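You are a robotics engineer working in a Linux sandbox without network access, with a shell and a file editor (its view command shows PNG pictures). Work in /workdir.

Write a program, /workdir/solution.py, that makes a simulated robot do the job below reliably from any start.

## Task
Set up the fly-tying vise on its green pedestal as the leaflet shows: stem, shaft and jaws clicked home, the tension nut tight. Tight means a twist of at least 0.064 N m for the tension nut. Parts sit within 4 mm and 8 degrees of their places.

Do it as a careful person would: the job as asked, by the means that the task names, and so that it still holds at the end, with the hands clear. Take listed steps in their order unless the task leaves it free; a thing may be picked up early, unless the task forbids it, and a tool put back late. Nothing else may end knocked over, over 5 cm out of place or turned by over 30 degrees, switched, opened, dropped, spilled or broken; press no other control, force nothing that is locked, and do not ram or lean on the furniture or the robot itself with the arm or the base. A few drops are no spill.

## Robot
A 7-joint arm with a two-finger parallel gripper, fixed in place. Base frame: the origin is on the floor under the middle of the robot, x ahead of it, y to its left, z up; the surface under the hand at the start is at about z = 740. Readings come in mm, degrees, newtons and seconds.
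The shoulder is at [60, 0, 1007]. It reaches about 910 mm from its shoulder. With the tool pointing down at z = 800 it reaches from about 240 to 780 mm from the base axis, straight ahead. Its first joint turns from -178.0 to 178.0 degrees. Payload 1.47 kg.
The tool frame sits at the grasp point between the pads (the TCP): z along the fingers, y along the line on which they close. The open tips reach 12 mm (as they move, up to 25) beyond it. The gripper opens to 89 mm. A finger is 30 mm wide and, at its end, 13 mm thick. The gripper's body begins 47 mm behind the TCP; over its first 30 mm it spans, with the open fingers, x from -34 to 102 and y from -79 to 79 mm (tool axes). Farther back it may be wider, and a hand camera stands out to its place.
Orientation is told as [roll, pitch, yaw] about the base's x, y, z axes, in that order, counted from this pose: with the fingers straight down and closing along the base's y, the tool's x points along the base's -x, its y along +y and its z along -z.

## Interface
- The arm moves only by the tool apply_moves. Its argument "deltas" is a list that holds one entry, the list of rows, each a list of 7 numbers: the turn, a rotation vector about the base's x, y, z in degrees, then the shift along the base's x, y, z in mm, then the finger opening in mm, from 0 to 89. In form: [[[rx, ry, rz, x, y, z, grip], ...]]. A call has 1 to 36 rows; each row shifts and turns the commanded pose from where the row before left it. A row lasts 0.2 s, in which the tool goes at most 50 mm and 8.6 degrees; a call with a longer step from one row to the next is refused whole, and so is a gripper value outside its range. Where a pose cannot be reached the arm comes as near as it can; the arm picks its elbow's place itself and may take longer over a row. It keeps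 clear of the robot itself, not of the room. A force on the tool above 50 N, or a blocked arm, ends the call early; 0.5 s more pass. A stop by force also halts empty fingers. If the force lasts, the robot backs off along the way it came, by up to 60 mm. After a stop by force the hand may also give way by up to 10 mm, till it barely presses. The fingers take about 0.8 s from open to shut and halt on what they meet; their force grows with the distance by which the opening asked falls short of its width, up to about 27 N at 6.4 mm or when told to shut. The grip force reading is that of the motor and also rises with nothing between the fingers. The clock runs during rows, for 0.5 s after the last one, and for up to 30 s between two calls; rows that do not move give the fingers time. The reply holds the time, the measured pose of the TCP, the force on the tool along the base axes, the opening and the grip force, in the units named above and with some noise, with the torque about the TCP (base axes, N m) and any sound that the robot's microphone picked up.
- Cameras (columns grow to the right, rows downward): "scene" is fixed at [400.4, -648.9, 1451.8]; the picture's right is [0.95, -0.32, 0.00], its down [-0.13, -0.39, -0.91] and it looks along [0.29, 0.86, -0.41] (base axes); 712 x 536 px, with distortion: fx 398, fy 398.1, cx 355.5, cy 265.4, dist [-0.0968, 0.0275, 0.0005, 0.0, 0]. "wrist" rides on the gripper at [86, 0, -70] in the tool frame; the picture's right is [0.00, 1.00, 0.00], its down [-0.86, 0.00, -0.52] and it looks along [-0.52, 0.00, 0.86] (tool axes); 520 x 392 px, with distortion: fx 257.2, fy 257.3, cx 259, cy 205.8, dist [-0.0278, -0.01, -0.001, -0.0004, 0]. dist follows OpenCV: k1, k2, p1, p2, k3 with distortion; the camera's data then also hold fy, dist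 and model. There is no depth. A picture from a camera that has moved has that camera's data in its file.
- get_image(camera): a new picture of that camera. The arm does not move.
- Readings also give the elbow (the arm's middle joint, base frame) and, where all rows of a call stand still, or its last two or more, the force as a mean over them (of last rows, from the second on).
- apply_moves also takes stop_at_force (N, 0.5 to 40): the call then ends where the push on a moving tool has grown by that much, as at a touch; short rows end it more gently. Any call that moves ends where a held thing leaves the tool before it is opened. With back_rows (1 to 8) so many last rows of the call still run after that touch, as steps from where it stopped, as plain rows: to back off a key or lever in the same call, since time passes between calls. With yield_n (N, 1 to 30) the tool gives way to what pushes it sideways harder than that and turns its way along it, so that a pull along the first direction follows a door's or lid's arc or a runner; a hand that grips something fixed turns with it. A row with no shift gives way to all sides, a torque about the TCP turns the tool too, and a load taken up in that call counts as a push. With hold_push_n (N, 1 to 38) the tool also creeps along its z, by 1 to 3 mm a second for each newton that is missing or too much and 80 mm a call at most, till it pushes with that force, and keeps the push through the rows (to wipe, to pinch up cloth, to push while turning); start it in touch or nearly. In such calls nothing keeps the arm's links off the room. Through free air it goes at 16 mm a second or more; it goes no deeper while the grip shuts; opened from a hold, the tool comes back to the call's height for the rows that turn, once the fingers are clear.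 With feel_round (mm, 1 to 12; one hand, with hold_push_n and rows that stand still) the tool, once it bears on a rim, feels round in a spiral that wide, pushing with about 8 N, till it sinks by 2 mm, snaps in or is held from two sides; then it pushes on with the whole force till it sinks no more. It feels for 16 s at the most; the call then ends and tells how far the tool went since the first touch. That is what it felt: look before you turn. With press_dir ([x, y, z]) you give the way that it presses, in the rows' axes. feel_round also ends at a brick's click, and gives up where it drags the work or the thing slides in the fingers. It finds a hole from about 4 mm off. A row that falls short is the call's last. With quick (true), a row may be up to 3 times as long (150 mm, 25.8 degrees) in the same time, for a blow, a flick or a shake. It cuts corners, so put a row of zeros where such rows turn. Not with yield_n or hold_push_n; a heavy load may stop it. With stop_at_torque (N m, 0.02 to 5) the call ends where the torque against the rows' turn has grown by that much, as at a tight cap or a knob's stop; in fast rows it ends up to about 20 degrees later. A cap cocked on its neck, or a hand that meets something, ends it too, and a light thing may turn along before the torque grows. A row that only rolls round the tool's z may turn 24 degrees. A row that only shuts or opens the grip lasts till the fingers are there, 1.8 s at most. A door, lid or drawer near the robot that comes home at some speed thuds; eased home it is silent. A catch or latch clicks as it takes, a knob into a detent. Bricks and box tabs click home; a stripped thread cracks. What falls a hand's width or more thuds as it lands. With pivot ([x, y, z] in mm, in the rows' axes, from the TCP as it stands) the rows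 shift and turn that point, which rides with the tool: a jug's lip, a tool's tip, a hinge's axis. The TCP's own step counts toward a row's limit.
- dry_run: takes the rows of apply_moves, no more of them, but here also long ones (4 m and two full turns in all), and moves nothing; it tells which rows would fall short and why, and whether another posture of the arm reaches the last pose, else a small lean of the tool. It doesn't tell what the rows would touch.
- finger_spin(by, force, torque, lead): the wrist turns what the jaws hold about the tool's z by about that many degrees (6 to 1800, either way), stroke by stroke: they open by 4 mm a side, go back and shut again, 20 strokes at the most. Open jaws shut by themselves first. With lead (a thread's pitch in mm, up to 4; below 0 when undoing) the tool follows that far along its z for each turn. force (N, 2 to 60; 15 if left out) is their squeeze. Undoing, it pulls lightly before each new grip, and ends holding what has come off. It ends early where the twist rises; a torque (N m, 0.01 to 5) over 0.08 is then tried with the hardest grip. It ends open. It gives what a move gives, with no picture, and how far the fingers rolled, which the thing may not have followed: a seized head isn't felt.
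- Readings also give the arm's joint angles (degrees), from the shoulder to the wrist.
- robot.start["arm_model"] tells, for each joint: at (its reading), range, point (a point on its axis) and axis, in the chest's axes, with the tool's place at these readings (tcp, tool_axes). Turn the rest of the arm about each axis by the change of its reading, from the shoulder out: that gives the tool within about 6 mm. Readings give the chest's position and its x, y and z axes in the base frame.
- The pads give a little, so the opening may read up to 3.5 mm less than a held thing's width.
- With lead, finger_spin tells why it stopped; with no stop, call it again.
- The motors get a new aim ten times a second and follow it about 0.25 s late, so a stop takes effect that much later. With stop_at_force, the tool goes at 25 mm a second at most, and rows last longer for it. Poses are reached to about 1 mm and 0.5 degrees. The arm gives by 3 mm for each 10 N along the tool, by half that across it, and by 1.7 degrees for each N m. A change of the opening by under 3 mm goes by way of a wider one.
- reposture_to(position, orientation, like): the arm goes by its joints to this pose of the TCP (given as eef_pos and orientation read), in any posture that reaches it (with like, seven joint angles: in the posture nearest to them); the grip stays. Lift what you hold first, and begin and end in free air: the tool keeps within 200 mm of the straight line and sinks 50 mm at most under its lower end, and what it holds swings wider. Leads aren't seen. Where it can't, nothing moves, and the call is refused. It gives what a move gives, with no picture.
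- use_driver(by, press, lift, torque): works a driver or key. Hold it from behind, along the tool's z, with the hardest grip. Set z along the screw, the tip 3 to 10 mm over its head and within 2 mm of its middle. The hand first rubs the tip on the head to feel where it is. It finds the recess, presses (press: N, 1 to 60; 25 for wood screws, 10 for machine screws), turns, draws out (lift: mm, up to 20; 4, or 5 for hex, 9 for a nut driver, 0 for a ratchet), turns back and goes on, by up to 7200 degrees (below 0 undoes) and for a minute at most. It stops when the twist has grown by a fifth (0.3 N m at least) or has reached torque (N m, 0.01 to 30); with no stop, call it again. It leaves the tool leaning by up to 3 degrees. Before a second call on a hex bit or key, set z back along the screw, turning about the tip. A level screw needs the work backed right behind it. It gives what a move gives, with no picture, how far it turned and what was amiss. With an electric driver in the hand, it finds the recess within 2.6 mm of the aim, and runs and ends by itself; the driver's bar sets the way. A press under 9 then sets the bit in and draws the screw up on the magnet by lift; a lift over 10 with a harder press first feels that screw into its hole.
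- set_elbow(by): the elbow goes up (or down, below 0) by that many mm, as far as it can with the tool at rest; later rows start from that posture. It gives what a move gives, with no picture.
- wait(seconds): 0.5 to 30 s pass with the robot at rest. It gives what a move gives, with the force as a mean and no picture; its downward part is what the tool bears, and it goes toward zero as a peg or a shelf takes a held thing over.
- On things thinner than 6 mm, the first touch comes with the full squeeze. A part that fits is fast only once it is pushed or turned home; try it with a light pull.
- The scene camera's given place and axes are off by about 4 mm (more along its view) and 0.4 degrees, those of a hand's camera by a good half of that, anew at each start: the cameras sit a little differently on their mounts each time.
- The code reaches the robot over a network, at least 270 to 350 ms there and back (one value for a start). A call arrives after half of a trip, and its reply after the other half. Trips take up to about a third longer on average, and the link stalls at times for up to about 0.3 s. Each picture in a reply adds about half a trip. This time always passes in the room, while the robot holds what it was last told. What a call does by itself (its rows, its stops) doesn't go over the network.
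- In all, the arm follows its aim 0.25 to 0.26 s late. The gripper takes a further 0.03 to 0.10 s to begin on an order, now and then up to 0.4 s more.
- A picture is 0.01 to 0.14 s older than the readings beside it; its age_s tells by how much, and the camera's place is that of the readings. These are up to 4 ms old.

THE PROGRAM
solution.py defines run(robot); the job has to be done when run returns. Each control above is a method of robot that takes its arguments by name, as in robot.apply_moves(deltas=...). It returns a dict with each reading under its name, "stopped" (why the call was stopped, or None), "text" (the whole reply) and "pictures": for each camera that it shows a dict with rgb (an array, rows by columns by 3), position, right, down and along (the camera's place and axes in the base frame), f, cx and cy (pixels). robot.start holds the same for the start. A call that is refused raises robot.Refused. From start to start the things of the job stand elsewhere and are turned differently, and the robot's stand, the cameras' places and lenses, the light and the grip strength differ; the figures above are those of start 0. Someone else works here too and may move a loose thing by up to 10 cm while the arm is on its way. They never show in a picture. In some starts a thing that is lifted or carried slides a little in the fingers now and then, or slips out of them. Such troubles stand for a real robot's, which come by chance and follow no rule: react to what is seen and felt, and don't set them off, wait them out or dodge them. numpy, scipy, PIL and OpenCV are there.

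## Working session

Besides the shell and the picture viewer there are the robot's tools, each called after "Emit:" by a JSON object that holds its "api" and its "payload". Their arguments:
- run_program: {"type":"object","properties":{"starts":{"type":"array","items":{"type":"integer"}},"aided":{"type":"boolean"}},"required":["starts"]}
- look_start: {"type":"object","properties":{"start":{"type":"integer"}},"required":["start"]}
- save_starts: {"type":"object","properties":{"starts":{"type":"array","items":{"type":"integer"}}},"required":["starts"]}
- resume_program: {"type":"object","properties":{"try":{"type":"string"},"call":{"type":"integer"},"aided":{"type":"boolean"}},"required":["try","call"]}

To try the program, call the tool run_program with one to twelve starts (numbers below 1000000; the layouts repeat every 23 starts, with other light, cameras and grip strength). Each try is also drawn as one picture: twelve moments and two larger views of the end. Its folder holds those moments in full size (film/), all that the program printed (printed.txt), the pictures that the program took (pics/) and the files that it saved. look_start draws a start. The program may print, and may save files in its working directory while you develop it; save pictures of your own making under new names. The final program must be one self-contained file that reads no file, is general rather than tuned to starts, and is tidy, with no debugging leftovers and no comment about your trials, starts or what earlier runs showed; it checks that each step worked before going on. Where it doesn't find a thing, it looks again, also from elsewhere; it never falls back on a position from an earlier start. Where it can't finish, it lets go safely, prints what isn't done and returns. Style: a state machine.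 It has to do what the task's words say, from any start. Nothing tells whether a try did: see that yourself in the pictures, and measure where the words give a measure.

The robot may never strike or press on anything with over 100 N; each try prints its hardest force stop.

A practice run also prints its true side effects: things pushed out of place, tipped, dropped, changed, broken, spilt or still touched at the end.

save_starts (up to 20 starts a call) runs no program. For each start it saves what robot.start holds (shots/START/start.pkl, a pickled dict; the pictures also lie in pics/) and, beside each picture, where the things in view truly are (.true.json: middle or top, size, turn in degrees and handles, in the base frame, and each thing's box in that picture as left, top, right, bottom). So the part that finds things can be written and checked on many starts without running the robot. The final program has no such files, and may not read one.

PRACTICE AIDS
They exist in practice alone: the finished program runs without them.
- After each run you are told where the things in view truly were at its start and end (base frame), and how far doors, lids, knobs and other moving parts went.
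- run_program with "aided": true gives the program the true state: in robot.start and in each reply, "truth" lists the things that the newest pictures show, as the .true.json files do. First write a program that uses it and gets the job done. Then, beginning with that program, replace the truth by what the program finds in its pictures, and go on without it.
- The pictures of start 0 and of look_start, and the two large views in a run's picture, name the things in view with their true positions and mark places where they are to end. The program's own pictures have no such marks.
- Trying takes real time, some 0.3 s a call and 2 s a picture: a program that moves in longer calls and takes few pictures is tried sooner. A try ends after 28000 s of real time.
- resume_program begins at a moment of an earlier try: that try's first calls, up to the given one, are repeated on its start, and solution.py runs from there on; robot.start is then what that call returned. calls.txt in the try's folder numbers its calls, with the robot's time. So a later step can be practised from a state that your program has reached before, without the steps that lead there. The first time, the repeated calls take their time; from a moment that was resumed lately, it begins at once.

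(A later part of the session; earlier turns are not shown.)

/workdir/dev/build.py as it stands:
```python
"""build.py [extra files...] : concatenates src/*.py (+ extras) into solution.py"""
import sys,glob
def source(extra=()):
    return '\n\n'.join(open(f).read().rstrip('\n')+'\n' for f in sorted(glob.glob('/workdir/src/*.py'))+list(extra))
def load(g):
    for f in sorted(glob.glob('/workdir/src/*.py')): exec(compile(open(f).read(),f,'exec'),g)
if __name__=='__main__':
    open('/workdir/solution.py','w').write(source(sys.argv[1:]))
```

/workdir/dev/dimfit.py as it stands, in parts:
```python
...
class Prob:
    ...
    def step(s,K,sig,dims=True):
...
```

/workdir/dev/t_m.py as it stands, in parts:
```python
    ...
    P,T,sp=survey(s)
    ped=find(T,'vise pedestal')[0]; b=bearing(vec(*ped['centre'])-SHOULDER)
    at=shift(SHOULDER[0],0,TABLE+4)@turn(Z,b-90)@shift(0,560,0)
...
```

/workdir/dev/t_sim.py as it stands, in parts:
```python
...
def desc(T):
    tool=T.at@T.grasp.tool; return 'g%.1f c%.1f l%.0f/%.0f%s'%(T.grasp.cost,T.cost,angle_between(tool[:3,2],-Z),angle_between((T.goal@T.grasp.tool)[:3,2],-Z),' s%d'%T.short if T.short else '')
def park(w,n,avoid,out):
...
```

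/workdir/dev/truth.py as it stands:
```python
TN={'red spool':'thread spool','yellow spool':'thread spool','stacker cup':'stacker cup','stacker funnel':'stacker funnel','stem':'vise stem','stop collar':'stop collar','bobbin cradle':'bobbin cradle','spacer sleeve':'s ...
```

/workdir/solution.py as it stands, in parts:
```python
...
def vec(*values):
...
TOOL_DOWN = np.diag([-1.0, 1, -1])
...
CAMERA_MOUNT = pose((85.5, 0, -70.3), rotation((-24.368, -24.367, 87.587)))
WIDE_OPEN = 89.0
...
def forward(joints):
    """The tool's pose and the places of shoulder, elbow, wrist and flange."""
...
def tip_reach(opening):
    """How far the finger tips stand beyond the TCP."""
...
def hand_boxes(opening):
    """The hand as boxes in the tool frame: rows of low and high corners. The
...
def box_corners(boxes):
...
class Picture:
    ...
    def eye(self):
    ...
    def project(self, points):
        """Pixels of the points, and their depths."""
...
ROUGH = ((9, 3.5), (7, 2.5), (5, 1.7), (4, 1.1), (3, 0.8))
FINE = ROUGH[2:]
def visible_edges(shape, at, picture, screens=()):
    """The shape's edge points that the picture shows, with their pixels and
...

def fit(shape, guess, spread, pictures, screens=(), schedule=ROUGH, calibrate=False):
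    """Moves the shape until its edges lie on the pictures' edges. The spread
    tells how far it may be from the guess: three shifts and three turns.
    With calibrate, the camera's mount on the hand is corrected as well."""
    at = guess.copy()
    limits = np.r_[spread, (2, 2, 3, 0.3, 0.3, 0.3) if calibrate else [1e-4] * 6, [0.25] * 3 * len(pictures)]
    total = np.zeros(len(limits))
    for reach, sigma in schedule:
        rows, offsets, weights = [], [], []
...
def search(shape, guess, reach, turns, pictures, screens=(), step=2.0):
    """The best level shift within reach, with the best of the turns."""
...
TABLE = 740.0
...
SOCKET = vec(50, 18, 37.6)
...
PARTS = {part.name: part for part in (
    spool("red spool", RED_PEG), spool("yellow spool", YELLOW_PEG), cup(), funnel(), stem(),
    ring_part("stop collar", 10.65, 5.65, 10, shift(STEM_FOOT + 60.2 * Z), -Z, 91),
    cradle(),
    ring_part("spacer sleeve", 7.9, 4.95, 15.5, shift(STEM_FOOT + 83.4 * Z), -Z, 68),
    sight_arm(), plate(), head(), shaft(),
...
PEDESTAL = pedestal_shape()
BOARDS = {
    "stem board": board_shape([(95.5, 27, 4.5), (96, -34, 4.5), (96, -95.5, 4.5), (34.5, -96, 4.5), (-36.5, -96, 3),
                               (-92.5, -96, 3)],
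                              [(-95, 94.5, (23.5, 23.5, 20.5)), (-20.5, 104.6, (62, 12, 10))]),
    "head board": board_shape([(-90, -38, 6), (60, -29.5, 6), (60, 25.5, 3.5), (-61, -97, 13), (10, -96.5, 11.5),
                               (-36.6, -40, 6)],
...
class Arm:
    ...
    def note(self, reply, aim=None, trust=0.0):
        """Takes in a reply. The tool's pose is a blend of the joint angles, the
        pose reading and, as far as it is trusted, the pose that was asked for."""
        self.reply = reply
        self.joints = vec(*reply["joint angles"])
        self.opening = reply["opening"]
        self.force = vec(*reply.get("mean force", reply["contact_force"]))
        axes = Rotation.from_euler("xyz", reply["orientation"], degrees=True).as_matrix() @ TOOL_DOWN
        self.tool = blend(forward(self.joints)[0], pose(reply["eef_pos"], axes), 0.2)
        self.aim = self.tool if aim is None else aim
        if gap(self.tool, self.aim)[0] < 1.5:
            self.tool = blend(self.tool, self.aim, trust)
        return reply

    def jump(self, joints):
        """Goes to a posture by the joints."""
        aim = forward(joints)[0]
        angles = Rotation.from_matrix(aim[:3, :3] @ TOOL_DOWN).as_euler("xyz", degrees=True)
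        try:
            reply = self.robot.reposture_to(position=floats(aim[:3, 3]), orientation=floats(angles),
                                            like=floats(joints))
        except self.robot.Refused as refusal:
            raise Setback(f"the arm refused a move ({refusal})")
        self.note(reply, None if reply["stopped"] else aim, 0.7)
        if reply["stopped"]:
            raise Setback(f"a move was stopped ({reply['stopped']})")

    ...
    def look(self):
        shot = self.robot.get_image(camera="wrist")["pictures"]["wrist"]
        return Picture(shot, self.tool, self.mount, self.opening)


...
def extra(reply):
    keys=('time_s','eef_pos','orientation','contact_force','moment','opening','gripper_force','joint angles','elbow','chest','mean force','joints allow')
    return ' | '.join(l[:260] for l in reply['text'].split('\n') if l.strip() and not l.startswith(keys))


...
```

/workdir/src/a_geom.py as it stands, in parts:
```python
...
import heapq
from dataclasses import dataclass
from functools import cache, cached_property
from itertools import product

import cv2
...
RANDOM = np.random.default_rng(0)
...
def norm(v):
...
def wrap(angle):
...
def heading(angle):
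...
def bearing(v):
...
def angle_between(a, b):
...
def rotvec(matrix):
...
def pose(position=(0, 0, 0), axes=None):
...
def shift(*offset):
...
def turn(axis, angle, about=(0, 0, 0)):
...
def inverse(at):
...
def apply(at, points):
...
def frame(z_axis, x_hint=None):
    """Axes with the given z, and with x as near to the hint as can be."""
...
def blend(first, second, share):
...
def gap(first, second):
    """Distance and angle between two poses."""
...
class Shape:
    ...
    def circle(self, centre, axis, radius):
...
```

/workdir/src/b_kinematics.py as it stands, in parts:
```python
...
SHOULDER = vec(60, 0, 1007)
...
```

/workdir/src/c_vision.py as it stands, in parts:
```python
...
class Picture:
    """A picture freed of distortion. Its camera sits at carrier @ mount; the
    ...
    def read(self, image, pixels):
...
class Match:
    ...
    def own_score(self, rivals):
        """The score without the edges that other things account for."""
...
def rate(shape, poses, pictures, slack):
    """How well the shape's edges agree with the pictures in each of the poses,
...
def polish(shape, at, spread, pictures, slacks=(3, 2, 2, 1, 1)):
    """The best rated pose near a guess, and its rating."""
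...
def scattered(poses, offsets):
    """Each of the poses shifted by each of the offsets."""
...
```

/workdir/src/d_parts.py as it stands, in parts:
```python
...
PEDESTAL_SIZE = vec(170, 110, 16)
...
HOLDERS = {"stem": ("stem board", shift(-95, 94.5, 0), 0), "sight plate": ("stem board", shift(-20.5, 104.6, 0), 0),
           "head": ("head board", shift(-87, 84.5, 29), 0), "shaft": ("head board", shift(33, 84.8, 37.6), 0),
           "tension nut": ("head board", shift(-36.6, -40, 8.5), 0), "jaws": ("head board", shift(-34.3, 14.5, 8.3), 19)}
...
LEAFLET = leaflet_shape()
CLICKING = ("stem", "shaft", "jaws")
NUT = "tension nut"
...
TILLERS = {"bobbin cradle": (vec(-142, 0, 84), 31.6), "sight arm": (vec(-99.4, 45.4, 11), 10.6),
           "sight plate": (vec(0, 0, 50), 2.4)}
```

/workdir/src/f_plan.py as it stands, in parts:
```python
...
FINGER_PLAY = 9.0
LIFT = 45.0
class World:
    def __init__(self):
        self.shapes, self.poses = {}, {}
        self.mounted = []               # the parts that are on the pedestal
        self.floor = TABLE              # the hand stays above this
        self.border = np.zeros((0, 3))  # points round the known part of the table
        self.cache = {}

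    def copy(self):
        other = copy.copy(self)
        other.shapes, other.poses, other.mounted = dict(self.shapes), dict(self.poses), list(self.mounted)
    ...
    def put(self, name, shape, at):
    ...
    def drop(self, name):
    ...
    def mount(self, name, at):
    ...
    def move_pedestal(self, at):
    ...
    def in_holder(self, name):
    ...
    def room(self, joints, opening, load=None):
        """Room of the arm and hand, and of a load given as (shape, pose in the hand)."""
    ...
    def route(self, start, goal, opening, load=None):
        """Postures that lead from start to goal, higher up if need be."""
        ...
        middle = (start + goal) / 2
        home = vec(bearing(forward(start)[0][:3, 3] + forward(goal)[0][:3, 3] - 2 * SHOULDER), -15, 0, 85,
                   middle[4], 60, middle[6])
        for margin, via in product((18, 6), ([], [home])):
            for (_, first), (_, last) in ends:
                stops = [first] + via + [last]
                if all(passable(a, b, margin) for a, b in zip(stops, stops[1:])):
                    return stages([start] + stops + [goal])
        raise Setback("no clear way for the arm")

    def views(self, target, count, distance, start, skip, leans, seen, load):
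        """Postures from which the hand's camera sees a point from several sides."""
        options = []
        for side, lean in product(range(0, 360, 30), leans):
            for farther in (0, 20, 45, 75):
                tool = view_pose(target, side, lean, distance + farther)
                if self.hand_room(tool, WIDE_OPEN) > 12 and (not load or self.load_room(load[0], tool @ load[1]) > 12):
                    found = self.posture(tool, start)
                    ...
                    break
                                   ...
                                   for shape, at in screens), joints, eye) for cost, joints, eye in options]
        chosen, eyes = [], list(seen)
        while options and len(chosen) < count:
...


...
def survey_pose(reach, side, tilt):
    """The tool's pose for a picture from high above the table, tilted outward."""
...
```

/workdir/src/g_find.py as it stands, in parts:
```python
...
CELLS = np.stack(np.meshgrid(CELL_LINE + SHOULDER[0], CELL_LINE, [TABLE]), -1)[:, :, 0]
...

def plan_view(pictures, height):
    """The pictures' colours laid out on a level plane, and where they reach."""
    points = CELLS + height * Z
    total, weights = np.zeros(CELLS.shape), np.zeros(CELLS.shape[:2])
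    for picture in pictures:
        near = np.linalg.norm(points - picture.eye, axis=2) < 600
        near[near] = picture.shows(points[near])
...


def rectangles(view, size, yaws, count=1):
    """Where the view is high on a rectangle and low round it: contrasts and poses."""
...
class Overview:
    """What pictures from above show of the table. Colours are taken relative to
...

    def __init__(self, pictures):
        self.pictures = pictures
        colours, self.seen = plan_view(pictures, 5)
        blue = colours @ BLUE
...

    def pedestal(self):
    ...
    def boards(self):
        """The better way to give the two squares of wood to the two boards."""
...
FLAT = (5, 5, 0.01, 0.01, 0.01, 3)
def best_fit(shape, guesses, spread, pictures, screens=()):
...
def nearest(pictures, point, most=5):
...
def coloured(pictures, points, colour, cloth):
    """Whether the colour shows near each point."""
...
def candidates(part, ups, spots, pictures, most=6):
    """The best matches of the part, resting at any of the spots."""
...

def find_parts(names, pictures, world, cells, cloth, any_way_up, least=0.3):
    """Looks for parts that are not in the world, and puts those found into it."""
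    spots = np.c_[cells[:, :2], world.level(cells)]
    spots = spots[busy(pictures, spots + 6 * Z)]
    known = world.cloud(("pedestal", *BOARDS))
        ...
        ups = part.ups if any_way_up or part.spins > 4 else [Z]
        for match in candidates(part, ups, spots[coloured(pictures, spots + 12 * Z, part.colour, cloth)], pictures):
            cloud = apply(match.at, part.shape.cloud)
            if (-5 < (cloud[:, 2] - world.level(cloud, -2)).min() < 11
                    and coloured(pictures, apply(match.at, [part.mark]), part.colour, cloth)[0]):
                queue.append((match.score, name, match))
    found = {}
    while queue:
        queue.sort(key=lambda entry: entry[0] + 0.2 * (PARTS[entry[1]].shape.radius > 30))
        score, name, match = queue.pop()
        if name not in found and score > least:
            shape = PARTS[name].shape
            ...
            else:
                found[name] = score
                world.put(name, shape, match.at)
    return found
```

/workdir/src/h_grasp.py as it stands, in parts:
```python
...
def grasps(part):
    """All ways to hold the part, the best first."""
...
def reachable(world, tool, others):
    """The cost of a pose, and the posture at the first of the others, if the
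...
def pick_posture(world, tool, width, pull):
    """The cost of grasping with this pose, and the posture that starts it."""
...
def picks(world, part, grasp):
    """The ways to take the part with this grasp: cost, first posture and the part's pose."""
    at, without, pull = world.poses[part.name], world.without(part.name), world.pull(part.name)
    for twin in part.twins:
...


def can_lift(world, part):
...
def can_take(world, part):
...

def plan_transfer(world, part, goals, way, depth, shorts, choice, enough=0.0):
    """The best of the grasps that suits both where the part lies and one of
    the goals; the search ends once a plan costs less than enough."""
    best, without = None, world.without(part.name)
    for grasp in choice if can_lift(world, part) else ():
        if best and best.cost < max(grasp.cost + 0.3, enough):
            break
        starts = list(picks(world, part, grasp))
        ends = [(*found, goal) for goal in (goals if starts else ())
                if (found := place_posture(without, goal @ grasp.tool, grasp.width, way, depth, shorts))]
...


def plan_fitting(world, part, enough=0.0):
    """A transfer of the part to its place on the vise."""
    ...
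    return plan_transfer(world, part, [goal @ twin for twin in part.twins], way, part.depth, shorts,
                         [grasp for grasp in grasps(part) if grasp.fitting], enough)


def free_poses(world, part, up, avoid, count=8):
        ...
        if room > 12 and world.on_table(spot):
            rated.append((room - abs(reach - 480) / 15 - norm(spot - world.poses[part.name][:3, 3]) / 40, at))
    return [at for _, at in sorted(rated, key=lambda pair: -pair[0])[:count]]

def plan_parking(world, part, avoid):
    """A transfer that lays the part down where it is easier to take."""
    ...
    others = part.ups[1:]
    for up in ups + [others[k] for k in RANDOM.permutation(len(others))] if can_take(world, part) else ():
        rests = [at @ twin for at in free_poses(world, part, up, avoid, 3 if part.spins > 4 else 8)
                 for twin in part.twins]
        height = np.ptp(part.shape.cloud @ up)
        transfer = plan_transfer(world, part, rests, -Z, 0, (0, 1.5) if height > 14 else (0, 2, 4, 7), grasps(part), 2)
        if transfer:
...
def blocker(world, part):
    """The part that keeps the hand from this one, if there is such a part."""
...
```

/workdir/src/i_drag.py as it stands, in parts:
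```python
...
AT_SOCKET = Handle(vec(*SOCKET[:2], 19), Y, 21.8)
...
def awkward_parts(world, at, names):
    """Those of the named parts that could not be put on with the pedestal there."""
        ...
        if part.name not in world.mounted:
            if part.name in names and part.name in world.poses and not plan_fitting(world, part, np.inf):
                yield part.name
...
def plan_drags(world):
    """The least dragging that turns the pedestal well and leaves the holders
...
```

View /workdir/dev/v.png

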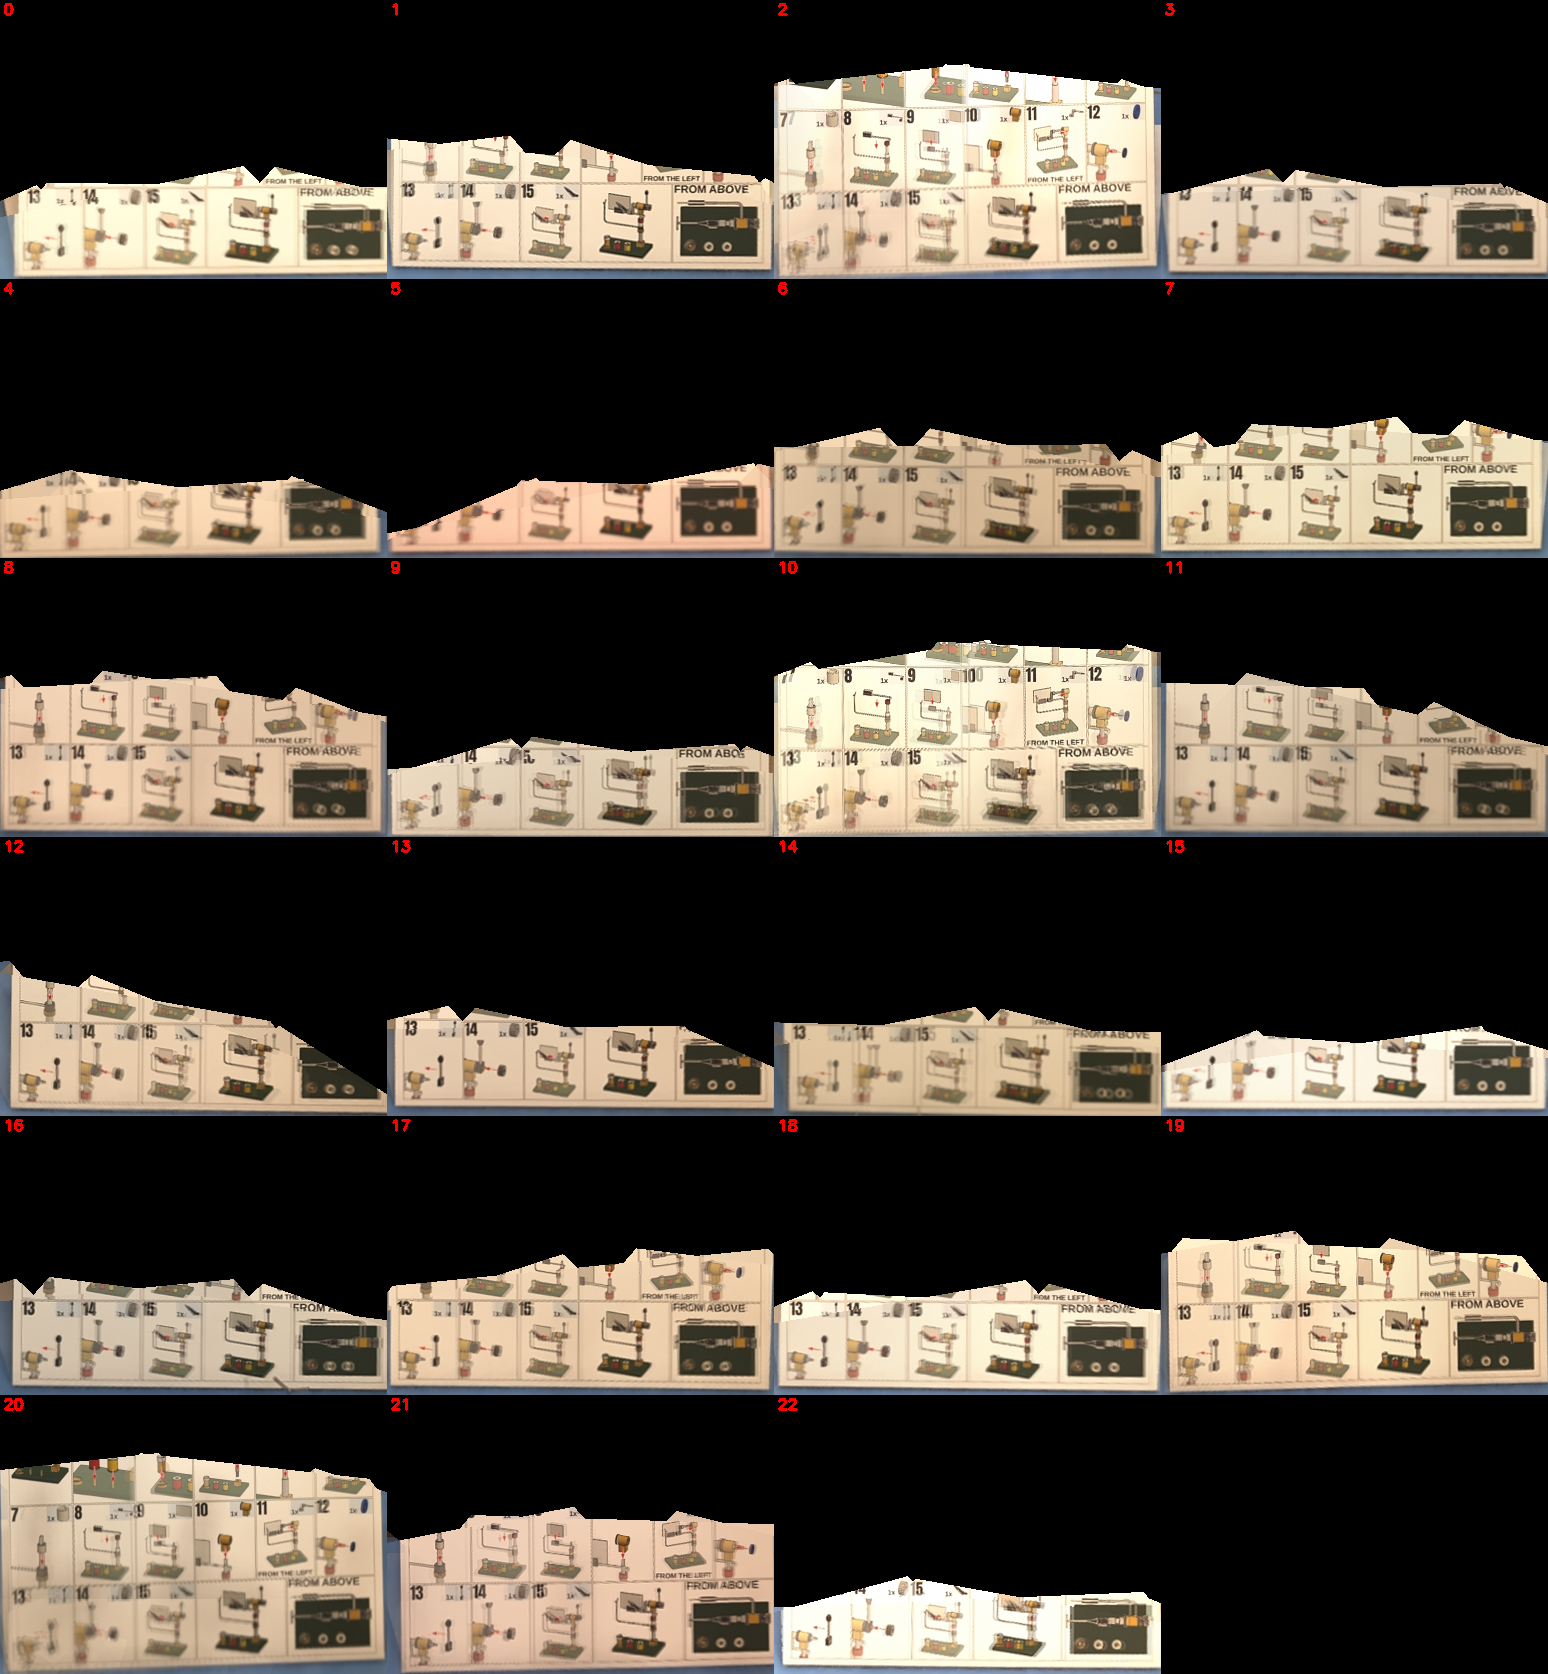

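```bash
cd /workdir/dev && export OMP_NUM_THREADS=1 OPENBLAS_NUM_THREADS=1 && python - <<'E'
import re
s=open('/workdir/src/g_find.py').read()
s=s.replace('''def plan_view(pictures, height):
    """The pictures' colours laid out on a level plane, and where they reach."""
    points = CELLS + height * Z
''','''def plan_view(pictures, within):
    """The pictures' colours laid out on the table's level, and where they reach."""
    points = CELLS + 5 * Z
''').replace("axis=2) < 600","axis=2) < within").replace('''    def __init__(self, pictures):
        self.pictures = pictures
        colours, self.seen = plan_view(pictures, 5)''','''    def __init__(self, pictures, within=600):
        self.pictures = pictures
        colours, self.seen = plan_view(pictures, within)''')
open('/workdir/src/g_find.py','w').write(s)
E
cat > t_green.py <<'E'
from sv import *
import json,sys
for s in sorted(int(d.split('/')[-1]) for d in glob.glob('/workdir/shots/*')):
    st=pickle.load(open(f'/workdir/shots/{s}/start.pkl','rb'))
    for f in glob.glob(f'/workdir/shots/{s}/**/*.true.json',recursive=True):
        j=json.load(open(f)); j=j if isinstance(j,list) else j.get('things',j)
        for t in j:
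            if 'pedestal' in t['name']: tr=t
    P=[Picture(st['pictures'][c]) for c in('scene','wrist')]
    out=[]
    for q in P[:1],P[1:]:
        O=Overview(q,2500); out.append([(round(float(c),2),int(norm(at[:2,3]-tr['centre'][:2]))) for c,at in rectangles(O.green,PEDESTAL_SIZE[:2],range(0,180,15),2)])
    print(s,out,'hand-ped',int(wrap(bearing(vec(*st['eef_pos'])-SHOULDER)-bearing(vec(*tr['centre'])-SHOULDER))),int(bearing(vec(*tr['centre'])-SHOULDER)),st['chest position'][2],st['eef_pos'][2])
print(st.keys())
E
python t_green.py; grep -h "heard" ../runs/0{19,24}*/log.txt | cut -c1-600 | head -3
```

```text
0 [[(0.84, 17), (0.16, 120)], [(0.79, 8), (0.15, 108)]] hand-ped 31 58 1007.7 998.2
1 [[(0.91, 3), (0.17, 111)], [(0.88, 7), (0.22, 286)]] hand-ped 0 26 1007.6 1052.0
2 [[(0.78, 7), (0.15, 112)], [(0.73, 1), (0.17, 112)]] hand-ped 0 -4 1006.5 1039.5
3 [[(0.8, 12), (0.15, 118)], [(0.77, 5), (0.16, 371)]] hand-ped 18 39 1007.5 998.9
4 [[(0.84, 3), (0.15, 110)], [(0.82, 5), (0.16, 113)]] hand-ped -26 28 1006.7 1043.2
5 [[(0.75, 8), (0.16, 118)], [(0.78, 3), (0.16, 112)]] hand-ped 3 45 1006.9 1036.4
6 [[(0.8, 3), (0.18, 109)], [(0.75, 6), (0.19, 260)]] hand-ped 12 36 1007.1 980.9
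7 [[(0.75, 11), (0.15, 102)], [(0.04, 371), (0.02, 290)]] hand-ped -58 47 1006.4 1000.0
8 [[(0.85, 6), (0.15, 115)], [(0.87, 5), (0.16, 109)]] hand-ped 27 40 1006.9 1087.2
9 [[(0.56, 5), (0.15, 121)], [(0.22, 41), (0.2, 118)]] hand-ped -55 57 1007.8 1079.9
10 [[(0.76, 20), (0.14, 374)], [(0.75, 2), (0.17, 287)]] hand-ped -5 -12 1006.0 1042.5
11 [[(0.78, 7), (0.17, 111)], [(0.54, 2), (0.14, 108)]] hand-ped -35 42 1007.3 1056.0
12 [[(0.84, 10), (0.16, 113)], [(0.79, 7), (0.16, 104)]] hand-ped 10 34 1007.4 1029.1
13 [[(0.82, 9), (0.17, 101)], [(0.84, 4), (0.18, 107)]] hand-ped 14 30 1006.8 1055.0
14 [[(0.79, 9), (0.14, 111)], [(0.74, 4), (0.16, 318)]] hand-ped 28 34 1007.2 996.1
15 [[(0.83, 8), (0.17, 105)], [(0.72, 1), (0.19, 111)]] hand-ped -18 40 1007.0 1089.6
16 [[(0.79, 9), (0.15, 106)], [(0.77, 7), (0.2, 383)]] hand-ped 28 24 1006.4 1025.6
17 [[(0.81, 10), (0.21, 102)], [(0.33, 5), (0.19, 234)]] hand-ped -34 54 1007.7 1012.9
18 [[(0.82, 23), (0.17, 121)], [(0.82, 2), (0.15, 108)]] hand-ped 34 48 1006.7 1083.9
19 [[(0.66, 7), (0.15, 120)], [(0.47, 3), (0.2, 108)]] hand-ped -29 54 1008.1 1019.0
20 [[(0.81, 5), (0.14, 108)], [(0.85, 4), (0.16, 221)]] hand-ped -43 0 1005.9 1044.2
21 [[(0.81, 10), (0.15, 111)], [(0.76, 2), (0.19, 293)]] hand-ped -19 -1 1007.0 993.2
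22 [[(0.28, 50), (0.17, 89)], [(0.75, 9), (0.21, 139)]] hand-ped 43 48 1006.4 1005.6
dict_keys(['stopped', 'text', 'time_s', 'eef_pos', 'orientation', 'contact_force', 'moment', 'opening', 'gripper_force', 'joint angles', 'elbow', 'chest position', 'chest axes', 'pictures'])
216 apply {'stop_at_force': 8, 'sum': [0.0, 0.0, 0.0, 0.0, 0.0, -3.0], 'n': 7, 'grip': 0.0} t 392.1 [550.5, 187.6, 901.7] [-0.3, -0.1, 77.9] F [-3.0, -1.7, 7.1] [-0.04, 0.09, -0.03] op 9.4 heard: snap
482 apply {'press_dir': [-0.223984442994119, -0.9745927188680557, -4.032351493149412e-05], 'hold_push_n': 3, 'feel_round': 3, 'sum': [0.0, 0.0, 0.0, 0.0, 0.0, 0.0], 'n': 8, 'grip': 0.0} t 929.1 [556.2, 219.3, 919.6] [0.0, 0.3, -102.8] F [0.6, 1.1, -0.5] [0.03, -0.02, 0.01] op 14.8 the tool went since the first touch: [0.2, -0.5, 0.0] | heard: snap | stopped in row 8: it sank and bears again, or is held from two sides; the commanded pose is now the measured one
```

```bash
cd /workdir && cat > src/e_arm.py <<'E'
# ---------------------------------------------------------------------------
# The robot's controls.
# ---------------------------------------------------------------------------

CREEP = 1.3     # how far a gentle push goes in one row


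class Setback(Exception):
    """A step that did not work out and may be tried again."""


class NoWay(Setback):
    """A move that could not begin."""


def floats(values):
    return [float(value) for value in values]


class Arm:
    def __init__(self, robot):
        self.robot = robot
        self.mount = CAMERA_MOUNT.copy()
        self.grip = min(WIDE_OPEN, robot.start["opening"])
        self.clicks = 0
        self.note(robot.start)

    def note(self, reply, aim=None, trust=0.0):
        """Takes in a reply. The tool's pose is a blend of the joint angles, the
        pose reading and, as far as it is trusted, the pose that was asked for."""
        self.stopped = reply["stopped"] or ""
        self.joints = vec(*reply["joint angles"])
        self.opening = reply["opening"]
        self.clicks += "snap" in reply["text"]
        axes = Rotation.from_euler("xyz", reply["orientation"], degrees=True).as_matrix() @ TOOL_DOWN
        self.tool = blend(forward(self.joints)[0], pose(reply["eef_pos"], axes), 0.2)
        self.aim = self.tool if aim is None or self.stopped else aim
        if gap(self.tool, self.aim)[0] < 1.5:
            self.tool = blend(self.tool, self.aim, trust)
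        if "left the tool" in self.stopped:
            raise Setback("it slipped out of the fingers")

    def rows(self, row, count, **options):
        return self.robot.apply_moves(deltas=[[floats([*row, self.grip])] * int(count)], **options)

    def jump(self, joints):
        """Goes to a posture by the joints."""
        aim = forward(joints)[0]
        angles = Rotation.from_matrix(aim[:3, :3] @ TOOL_DOWN).as_euler("xyz", degrees=True)
        try:
            reply = self.robot.reposture_to(position=floats(aim[:3, 3]), orientation=floats(angles),
                                            like=floats(joints))
        except self.robot.Refused as refusal:
            raise NoWay(f"the arm refused a move ({refusal})")
        self.note(reply, aim, 0.7)
        if self.stopped:
            raise Setback(f"a move was stopped ({self.stopped})")

    def move(self, target, step, force):
        """Goes straight to a pose in rows of that length. Tells whether it got
        there without meeting that force."""
        distance, twist = gap(self.aim, target)
        count = min(36, int(max(distance / step, twist / 2)) + 1)
        row = np.r_[rotvec(target @ inverse(self.aim)), target[:3, 3] - self.aim[:3, 3]] / count
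        self.note(self.rows(row, count, stop_at_force=force), target, 0.3)
        return not self.stopped

    def push(self, way, force, length, **options):
        """Creeps along way for about that length, with no more than that force."""
        count = np.clip(length / CREEP + 3, 4, 36)
        self.note(self.rows(np.zeros(6), count, press_dir=floats(way), hold_push_n=force, **options))

    def spin(self, angle, torque):
        """Screws on what is between the fingers. Tells whether it got that tight."""
        self.note(self.robot.finger_spin(by=angle, force=15, torque=torque, lead=1))
        self.grip = min(self.opening, WIDE_OPEN)
        return "torque asked for" in self.stopped

    def fingers(self, opening):
        opening = float(np.clip(opening, 0, WIDE_OPEN))
        if abs(opening - self.grip) > 0.5:
            self.grip = opening
            self.note(self.rows(np.zeros(6), 1), self.aim, 0.3)

    def rest(self):
        self.note(self.robot.wait(seconds=0.5))

    def look(self):
        shot = self.robot.get_image(camera="wrist")["pictures"]["wrist"]
        return Picture(shot, self.tool, self.mount, self.opening)
E
python - <<'E'
s=open('/workdir/src/g_find.py').read()
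s+='''

def take_stock(world, pictures, calibrate):
    """Puts into the world what pictures of the whole table show."""
    view = Overview(pictures)
    if "pedestal" not in world.poses:
        world.put("pedestal", PEDESTAL, view.pedestal().at)
    elif fit(PEDESTAL, world.poses["pedestal"], FLAT, pictures, world.screens(world.poses["pedestal"][:3, 3])
             ).score < 0.3 < (match := view.pedestal()).score:
        world.move_pedestal(match.at)
    for name, match in view.boards().items():
        world.put(name, BOARDS[name], match.at)
    for name in ("pedestal", *BOARDS) if calibrate else ():
        shape = world.shapes[name]
        world.put(name, shape, fit(shape, world.poses[name], FLAT, pictures, schedule=FINE, calibrate=True).at)
    outline = max(cv2.findContours(np.uint8(view.top), cv2.RETR_EXTERNAL, cv2.CHAIN_APPROX_NONE)[0], key=len)[:, 0]
    world.border, world.cloth, world.floor = CELLS[outline[:, 1], outline[:, 0]], view.cloth, TABLE
    leaflet = view.leaflet(bearing(world.poses["pedestal"][:3, 3] - SHOULDER))
    if leaflet is not None:
        world.put("leaflet", LEAFLET, leaflet)
    wanted = [name for name in PARTS if name not in world.mounted]
    for name in wanted:
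        world.drop(name)
    for name in filter(HOLDERS.get, wanted):
        shape, seat = PARTS[name].shape, world.poses[HOLDERS[name][0]] @ HOLDERS[name][1]
        match = fit(shape, seat, (2, 2, 0.5, 1, 1, 1), nearest(pictures, apply(seat, shape.middle)), schedule=FINE)
        if match.score > 0.25 and name not in world.handled:
            world.put(name, shape, match.at)
    for any_way_up in (False, True):
        find_parts([name for name in wanted if name not in world.poses and (any_way_up or name not in world.handled)],
                   pictures, world, CELLS[view.top & view.seen], any_way_up)


def laid_flat(part, match, world, pictures, screens):
    """The match of a small part that stands about level, made exactly so if that fits as well."""
    shape, at = part.shape, match.at
    if shape.radius > 40 or abs(at[2, 2]) < 0.985:
        return match
    middle = apply(at, shape.middle)
    axes = frame(Z * at[2, 2], at[:3, 0])
    level = pose(middle - axes @ shape.middle, axes)
    cloud = apply(level, shape.cloud)
    height = (cloud[:, 2] - world.level(cloud, -2)).min()
    rests = abs(height) < 2.5
    flat = fit(shape, shift(-height * rests * Z) @ level, (2, 2, 0.01 if rests else 2, 0.01, 0.01, 3), pictures,
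               screens, FINE)
    return flat if flat.score > match.score - 0.04 else match


def close_match(part, world, pictures):
    """The part's pose in close pictures of where it was last seen."""
    shape, guess, others = part.shape, world.poses[part.name], world.without(part.name)
    screens = others.screens(apply(guess, shape.middle), within=shape.radius + 90)
    spread = (2, 2, 1, 1.5, 1.5, 2) if world.in_holder(part.name) else (3, 3, 3, 5, 5, 5)
    guesses = [guess, polish(shape, guess, (4, 4, 3, 6, 6, 5), pictures)[0]]
    match = best_fit(shape, guesses, spread, pictures, screens)
    if match.score < 0.5:
        cells = CELLS[np.linalg.norm((CELLS - apply(guess, part.mark))[..., :2], axis=2) < 22]
        found = candidates(part, part.ups, np.c_[cells[:, :2], world.level(cells)], pictures, 3)
        match = max([match] + [fit(shape, each.at, spread, pictures, screens, FINE) for each in found],
                    key=lambda each: each.score)
    match = laid_flat(part, match, world, pictures, screens)
    if part.spins > 4 and abs(match.at[2, 2]) < 0.9999:
        match.at = pose(match.at[:3, 3], frame(match.at[:3, 2], Z))
    match.score = match.own_score(screens)
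    return match
'''
s=s.replace('''def find_parts(names, pictures, world, cells, cloth, any_way_up, least=0.3):
    """Looks for parts that are not in the world, and puts those found into it."""
    spots = np.c_[cells[:, :2], world.level(cells)]
''','''def find_parts(names, pictures, world, cells, any_way_up):
    """Looks for parts that are not in the world, and puts those found into it."""
    if "leaflet" in world.poses:
        across, back = apply(inverse(world.poses["leaflet"]), cells)[:, :2].T
        cells = cells[(back < -5) | (np.abs(across) > 215 + 0.8 * back)]
    spots = np.c_[cells[:, :2], world.level(cells)]
''').replace('''        for match in candidates(part, ups, spots[coloured(pictures, spots + 12 * Z, part.colour, cloth)], pictures):
            cloud = apply(match.at, part.shape.cloud)
            if (-5 < (cloud[:, 2] - world.level(cloud, -2)).min() < 11
                    and coloured(pictures, apply(match.at, [part.mark]), part.colour, cloth)[0]):
                queue.append((match.score, name, match))
    found = {}
''','''        likely = spots[coloured(pictures, spots + 12 * Z, part.colour, world.cloth)]
        for match in candidates(part, ups, likely, pictures):
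            cloud, mark = apply(match.at, part.shape.cloud), apply(match.at, part.mark)
            if (-5 < (cloud[:, 2] - world.level(cloud, -2)).min() < 11
                    and coloured(pictures, mark[None], part.colour, world.cloth)[0]
                    and not any(other == name and norm(mark - spot) < 10 for other, spot in world.blanks)):
                queue.append((match.score, name, match))
''').replace('''        if name not in found and score > least:''','''        if name not in world.poses and score > 0.3:''').replace('''                found[name] = score
                world.put(name, shape, match.at)
    return found
''','''                world.put(name, shape, match.at)
''')
open('/workdir/src/g_find.py','w').write(s)
s=open('/workdir/src/f_plan.py').read()
s=s.replace('''        self.border = np.zeros((0, 3))  # points round the known part of the table
''','''        self.border = np.zeros((0, 3))  # points round the known part of the table
        self.cloth = None               # the table's colour
        self.handled = set()            # the parts that the hand has taken
        self.blanks = []                # parts, and places where they only seemed to be
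''').replace('raise Setback("no clear way for the arm")','raise NoWay("no clear way for the arm")')
s=s.replace("def views(self, target, count, distance, start, skip, leans, seen, load):","def views(self, target, count, distance, start, skip, leans, load):").replace("chosen, eyes = [], list(seen)","chosen, eyes = [], []")
open('/workdir/src/f_plan.py','w').write(s)
s=open('/workdir/src/h_grasp.py').read()
s=s.replace('''    """The ways to take the part with this grasp: cost, first posture and the part's pose."""
    at, without''','''    """The ways to take the part with this grasp: cost, first posture and the part's pose."""
    at, without''')
s=s.replace('''def plan_transfer(world, part, goals, way, depth, shorts, choice, enough=0.0):
    """The best of the grasps that suits both where the part lies and one of
    the goals; the search ends once a plan costs less than enough."""
    best, without = None, world.without(part.name)
    for grasp in choice if can_lift(world, part) else ():
        if best and best.cost < max(grasp.cost + 0.3, enough):
            break
        starts = list(picks(world, part, grasp))
''','''def plan_transfer(world, part, goals, way, depth, shorts, choice, enough):
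    """The best of the grasps that suits both where the part lies and one of
    the goals; the search ends once a plan costs less than enough. A part that
    is not in the world is in the hand already."""
    best, without, in_hand = None, world.without(part.name), part.name not in world.poses
    for grasp in choice if in_hand or can_lift(world, part) else ():
        if best and best.cost < max(grasp.cost + 0.3, enough):
            break
        starts = [(0, np.zeros(7), None)] if in_hand else list(picks(world, part, grasp))
''').replace("def plan_fitting(world, part, enough=0.0):","def plan_fitting(world, part, choice, enough=0.0):").replace("[grasp for grasp in grasps(part) if grasp.fitting], enough)","[grasp for grasp in choice if grasp.fitting], enough)")
s=s.replace('''            rated.append((room - abs(reach - 480) / 15 - norm(spot - world.poses[part.name][:3, 3]) / 40, at))''','''            rated.append((room - abs(reach - 480) / 15, at))''')
s=s.replace("def plan_parking(world, part, avoid):","def plan_parking(world, part, choice, avoid):").replace(''' if can_take(world, part) else ():
        rests''',''':
        rests''').replace("grasps(part), 2)","choice, 2)")
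open('/workdir/src/h_grasp.py','w').write(s)
s=open('/workdir/src/i_drag.py').read()
s=s.replace("not plan_fitting(world, part, np.inf)","not plan_fitting(world, part, grasps(part), np.inf)")
open('/workdir/src/i_drag.py','w').write(s)
E
cat > src/j_job.py <<'E'
# ---------------------------------------------------------------------------
# The job, as a state machine. Each state is a method that returns the next
# state; a Setback in any of them leads to recover.
# ---------------------------------------------------------------------------

SURVEY = ((375, 12, (-45, -15, 15, 45)), (500, 20, (44, 22, 0, -22, -44)),
          (590, 37, (-42.5, -25.5, -8.5, 8.5, 25.5, 42.5)))      # reach, tilt and bearings of its pictures
SIDE_LEANS = (15, 35, 55)
MOST_VISITS = 14        # to one state for one part
HOME = 2.5              # a part this near to its place is home
THREAD = 4.4            # the nut's way along the thread
TIGHT = 0.15            # the twist asked for on the nut, in N m


class Job:
    def __init__(self, robot):
        self.robot, self.arm, self.world = robot, Arm(robot), World()
        self.world.floor = TABLE + 165      # until it is known what stands on the table
        self.ahead = 0.0                    # the bearing of the table's middle
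        self.part = self.transfer = self.grasp = None
        self.held = None                    # the part's pose in the hand
        self.seen_held = None               # the same, as the hand's camera has it
        self.exit = None                    # a pose to which the hand can back out
        self.last_seen = {}
        self.to_park, self.avoid, self.drags = [], [], []
        self.parking = self.turned = self.stale = False
        self.fast = set()                   # the parts that have clicked, and the nut once it is tight
        self.faults = {}
        self.visits, self.setbacks = Counter(), Counter()

    def run(self):
        state = self.find_pedestal
        while state:
            self.visits[state.__name__, self.part] += 1
            if self.visits[state.__name__, self.part] > MOST_VISITS and state != self.give_up:
                state = self.give_up
            try:
                state = state()
            except (Setback, self.robot.Refused) as setback:
                print(f"{self.part.name if self.part else 'table'}: {setback}")
                state = self.recover

    # Helpers ---------------------------------------------------------------

    @property
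    def load(self):
        return None if self.held is None else (self.part.shape, self.held)

    def travel(self, joints):
        for stage in self.world.route(self.arm.joints, joints, self.arm.opening, self.load):
            self.arm.jump(stage)
        self.exit = None

    def posture(self, tool, near, loyalty=20.0):
        found = self.world.posture(tool, near, loyalty)
        if not found:
            raise NoWay("a pose is out of reach")
        return found[0]

    def hop(self, tool):
        """A short and exact move through free air."""
        self.arm.jump(self.posture(tool, self.arm.joints))

    def back_out(self):
        if self.exit is not None:
            self.arm.move(self.exit, 5, 8)
            self.exit = None

    def look_from(self, postures):
        pictures = []
        for joints in postures:
            with suppress(NoWay):
                self.travel(joints)
                if not self.load:
                    self.arm.fingers(WIDE_OPEN)
                pictures.append(self.arm.look())
        if not pictures:
            raise Setback("there is no place to look from")
        return pictures

    def look_at(self, name, target, distance, count=3, leans=(0, 28, 50)):
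        return self.look_from(self.world.views(target, count, distance, self.arm.joints, (name,), leans, self.load))

    def look_down(self, places):
        """Pictures from high above the table, for places given as reach, bearing and tilt."""
        def postures_above():
            for place in places:
                for tool in [shift(up * Z) @ survey_pose(*place) for up in (0, 40, 80, 120)]:
                    found = self.world.posture(tool, self.arm.joints)
                    if found and self.world.room(found[0], WIDE_OPEN, self.load) > 15:
                        yield found[0]
                        break
        return self.look_from(postures_above())

    def measure(self, name, guesses, spread, pictures):
        """The best match of a thing among those near it."""
        shape = PARTS[name].shape if name in PARTS else self.world.shapes[name]
        screens = self.world.screens(apply(guesses[0], shape.middle), (name,), shape.radius + 90)
        return best_fit(shape, guesses, spread, pictures, screens)

    def sight_pedestal(self):
        at = self.world.poses["pedestal"]
        pictures = self.look_at("pedestal", apply(at, (10, 0, 25)), 150)
        for reach in (0, 30, 110):
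            guess = search(PEDESTAL, at, reach, range(-12, 13, 2), pictures, 2 + reach // 100) if reach else at
            match = self.measure("pedestal", [guess], FLAT, pictures)
            if match.score > (0.38 if reach else 0.5):
                self.world.move_pedestal(match.at)
                self.stale = reach > 30
                return
        raise Setback("the pedestal is not where it was")

    def sight_mounted(self, name, target, distance):
        """Measures a part on the vise anew."""
        world, at = self.world, self.world.poses[name]
        if name == "stem":
            at = pose(at[:3, 3], frame(at[:3, 2], world.poses["pedestal"][:3, 0]))
        swings = range(-30, 31, 2) if name in TILLERS else (0,)
        pictures = self.look_at(name, target, distance, leans=SIDE_LEANS)
        spread = (1.5, 1.5, 1, 1, 1, 0.01) if name == "stem" else (2, 2, 1.5, 3, 3, 4)
        match = self.measure(name, [at, search(PARTS[name].shape, at, 6, swings, pictures)], spread, pictures)
        if match.score < 0.3:
            raise Setback(f"the {name} is not where it was")
        world.put(name, PARTS[name].shape, match.at)

    def sight_held(self):
        """A picture in the hand's own frame."""
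        picture = self.arm.look()
        picture.carrier, picture.opening = np.eye(4), self.arm.opening + 3
        return [picture]

    def slid(self):
        """Tells whether the part has slid in the fingers, and notes by how much."""
        if self.arm.opening < 0.6 * self.grasp.width:
            raise Setback("it slipped out of the fingers")
        shape, pictures, before = self.part.shape, self.sight_held(), self.seen_held
        same = fit(shape, before, (0.2, 0.2, 0.2, 0.3, 0.5, 0.3), pictures, schedule=FINE)
        now = best_fit(shape, [before, polish(shape, before, (4, 0.01, 4, 0.01, 6, 0.01), pictures)[0]],
                       (3, 0.2, 3, 0.3, 5, 0.3), pictures)
        moved = np.linalg.norm(apply(now.at, shape.cloud) - apply(before, shape.cloud), axis=1).max()
        if now.score < same.score + 0.08 or moved < 1.2:
            return False
        self.held, self.seen_held = now.at @ inverse(before) @ self.held, now.at
        self.grasp = replace(self.grasp, tool=inverse(self.held))
        return True

    def short_of(self, distance):
        """The tool's pose with the part so far short of its goal."""
        return shift(-distance * self.transfer.way) @ self.transfer.goal @ inverse(self.held)

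    def left(self):
        """How far the held part still has to go."""
        return (self.transfer.goal - self.arm.tool @ self.held)[:3, 3] @ self.transfer.way

    def close_on(self, tool, width):
        """Goes from a pose behind the tool's pose to that pose, and grasps."""
        arm = self.arm
        self.exit = arm.aim
        tips = apply(tool, box_corners(hand_boxes(arm.grip)[:4]).reshape(-1, 3))
        slack = (tips[:, 2] - self.world.level(tips)).min()
        if slack > 2.5:
            arm.move(tool, 3, 4)
        elif arm.move(tool @ shift(0, 0, -5), 3, 4):
            arm.move(shift(-(slack + 2) * Z) @ tool, 0.7, 2)
        miss = (inverse(tool) @ arm.tool)[:3, 3]
        if miss[2] < -2.5:
            raise Setback("the fingers met something on their way")
        arm.fingers(0)
        if not max(width - 4, 0.6 * width) < arm.opening < width + 2:
            raise Setback(f"the fingers closed to {arm.opening:.1f} mm instead of {width:.1f}")
        return miss * (1, 0, 1)

    def pinch_pose(self, poses, opening, near):
        """Of the tool poses the one that is best reached from straight behind, and the posture there."""
        options = [(found, tool) for tool in poses if (found := pick_posture(self.world, tool, opening, np.zeros(3)))]
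        if not options:
            raise Setback("the hand has no room")
        (_, joints), tool = min(options, key=lambda pair: pair[0][0] + abs(pair[0][1][6] - near[6]) / 1000)
        return tool, joints

    # States: getting to know the table -------------------------------------

    def find_pedestal(self):
        green = [rectangles(Overview([Picture(shot)], 2500).green, PEDESTAL_SIZE[:2], range(0, 180, 15))[0]
                 for shot in self.robot.start["pictures"].values()]
        bearings = [bearing(at[:3, 3] - SHOULDER) for _, at in sorted(green, key=lambda pair: -pair[0])]
        for ahead in bearings + [bearing(self.arm.tool[:3, 3] - SHOULDER) + side for side in (0, 40, -40, 80, -80)]:
            match = Overview(self.look_down([(400, ahead, 12)])).pedestal()
            if match.score > 0.3:
                self.ahead = bearing(match.at[:3, 3] - SHOULDER)
                return self.survey
        raise Setback("the pedestal is not to be seen")

    def survey(self):
        world, pictures = self.world, []
        first = world.cloth is None
        for _ in range(2):
            offset = RANDOM.uniform(-11, 11) if pictures or not first else 0
            way = 1 if wrap(bearing(self.arm.tool[:3, 3] - SHOULDER) - self.ahead) < 0 else -1
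            pictures += self.look_down([(reach - 3 * abs(offset), self.ahead + way * side + offset, tilt)
                                        for reach, tilt, sides in SURVEY for side in sides])
            take_stock(world, pictures, first)
            if all(name in world.poses for name in PARTS) or not first:
                break
        self.stale = True
        return self.calibrate if first else self.choose

    def calibrate(self):
        """Corrects the camera's mount, and with it the pedestal's pose, in close pictures."""
        world, at = self.world, self.world.poses["pedestal"]
        pictures = self.look_at("pedestal", apply(at, (10, 0, 25)), 150, 4)
        pictures += self.look_at("pedestal", apply(at, SOCKET), 105)
        mount, self.arm.mount[:] = self.arm.mount.copy(), CAMERA_MOUNT
        match = fit(PEDESTAL, at, FLAT, pictures, world.screens(at[:3, 3], ("pedestal",)), ROUGH + FINE, True)
        if match.score < 0.42:
            self.arm.mount[:], world.cloth = mount, None
            raise Setback("the pedestal is not where it was")
        world.move_pedestal(match.at)
        self.stale = False
        return self.choose

    # States: one part -------------------------------------------------------

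    def choose(self):
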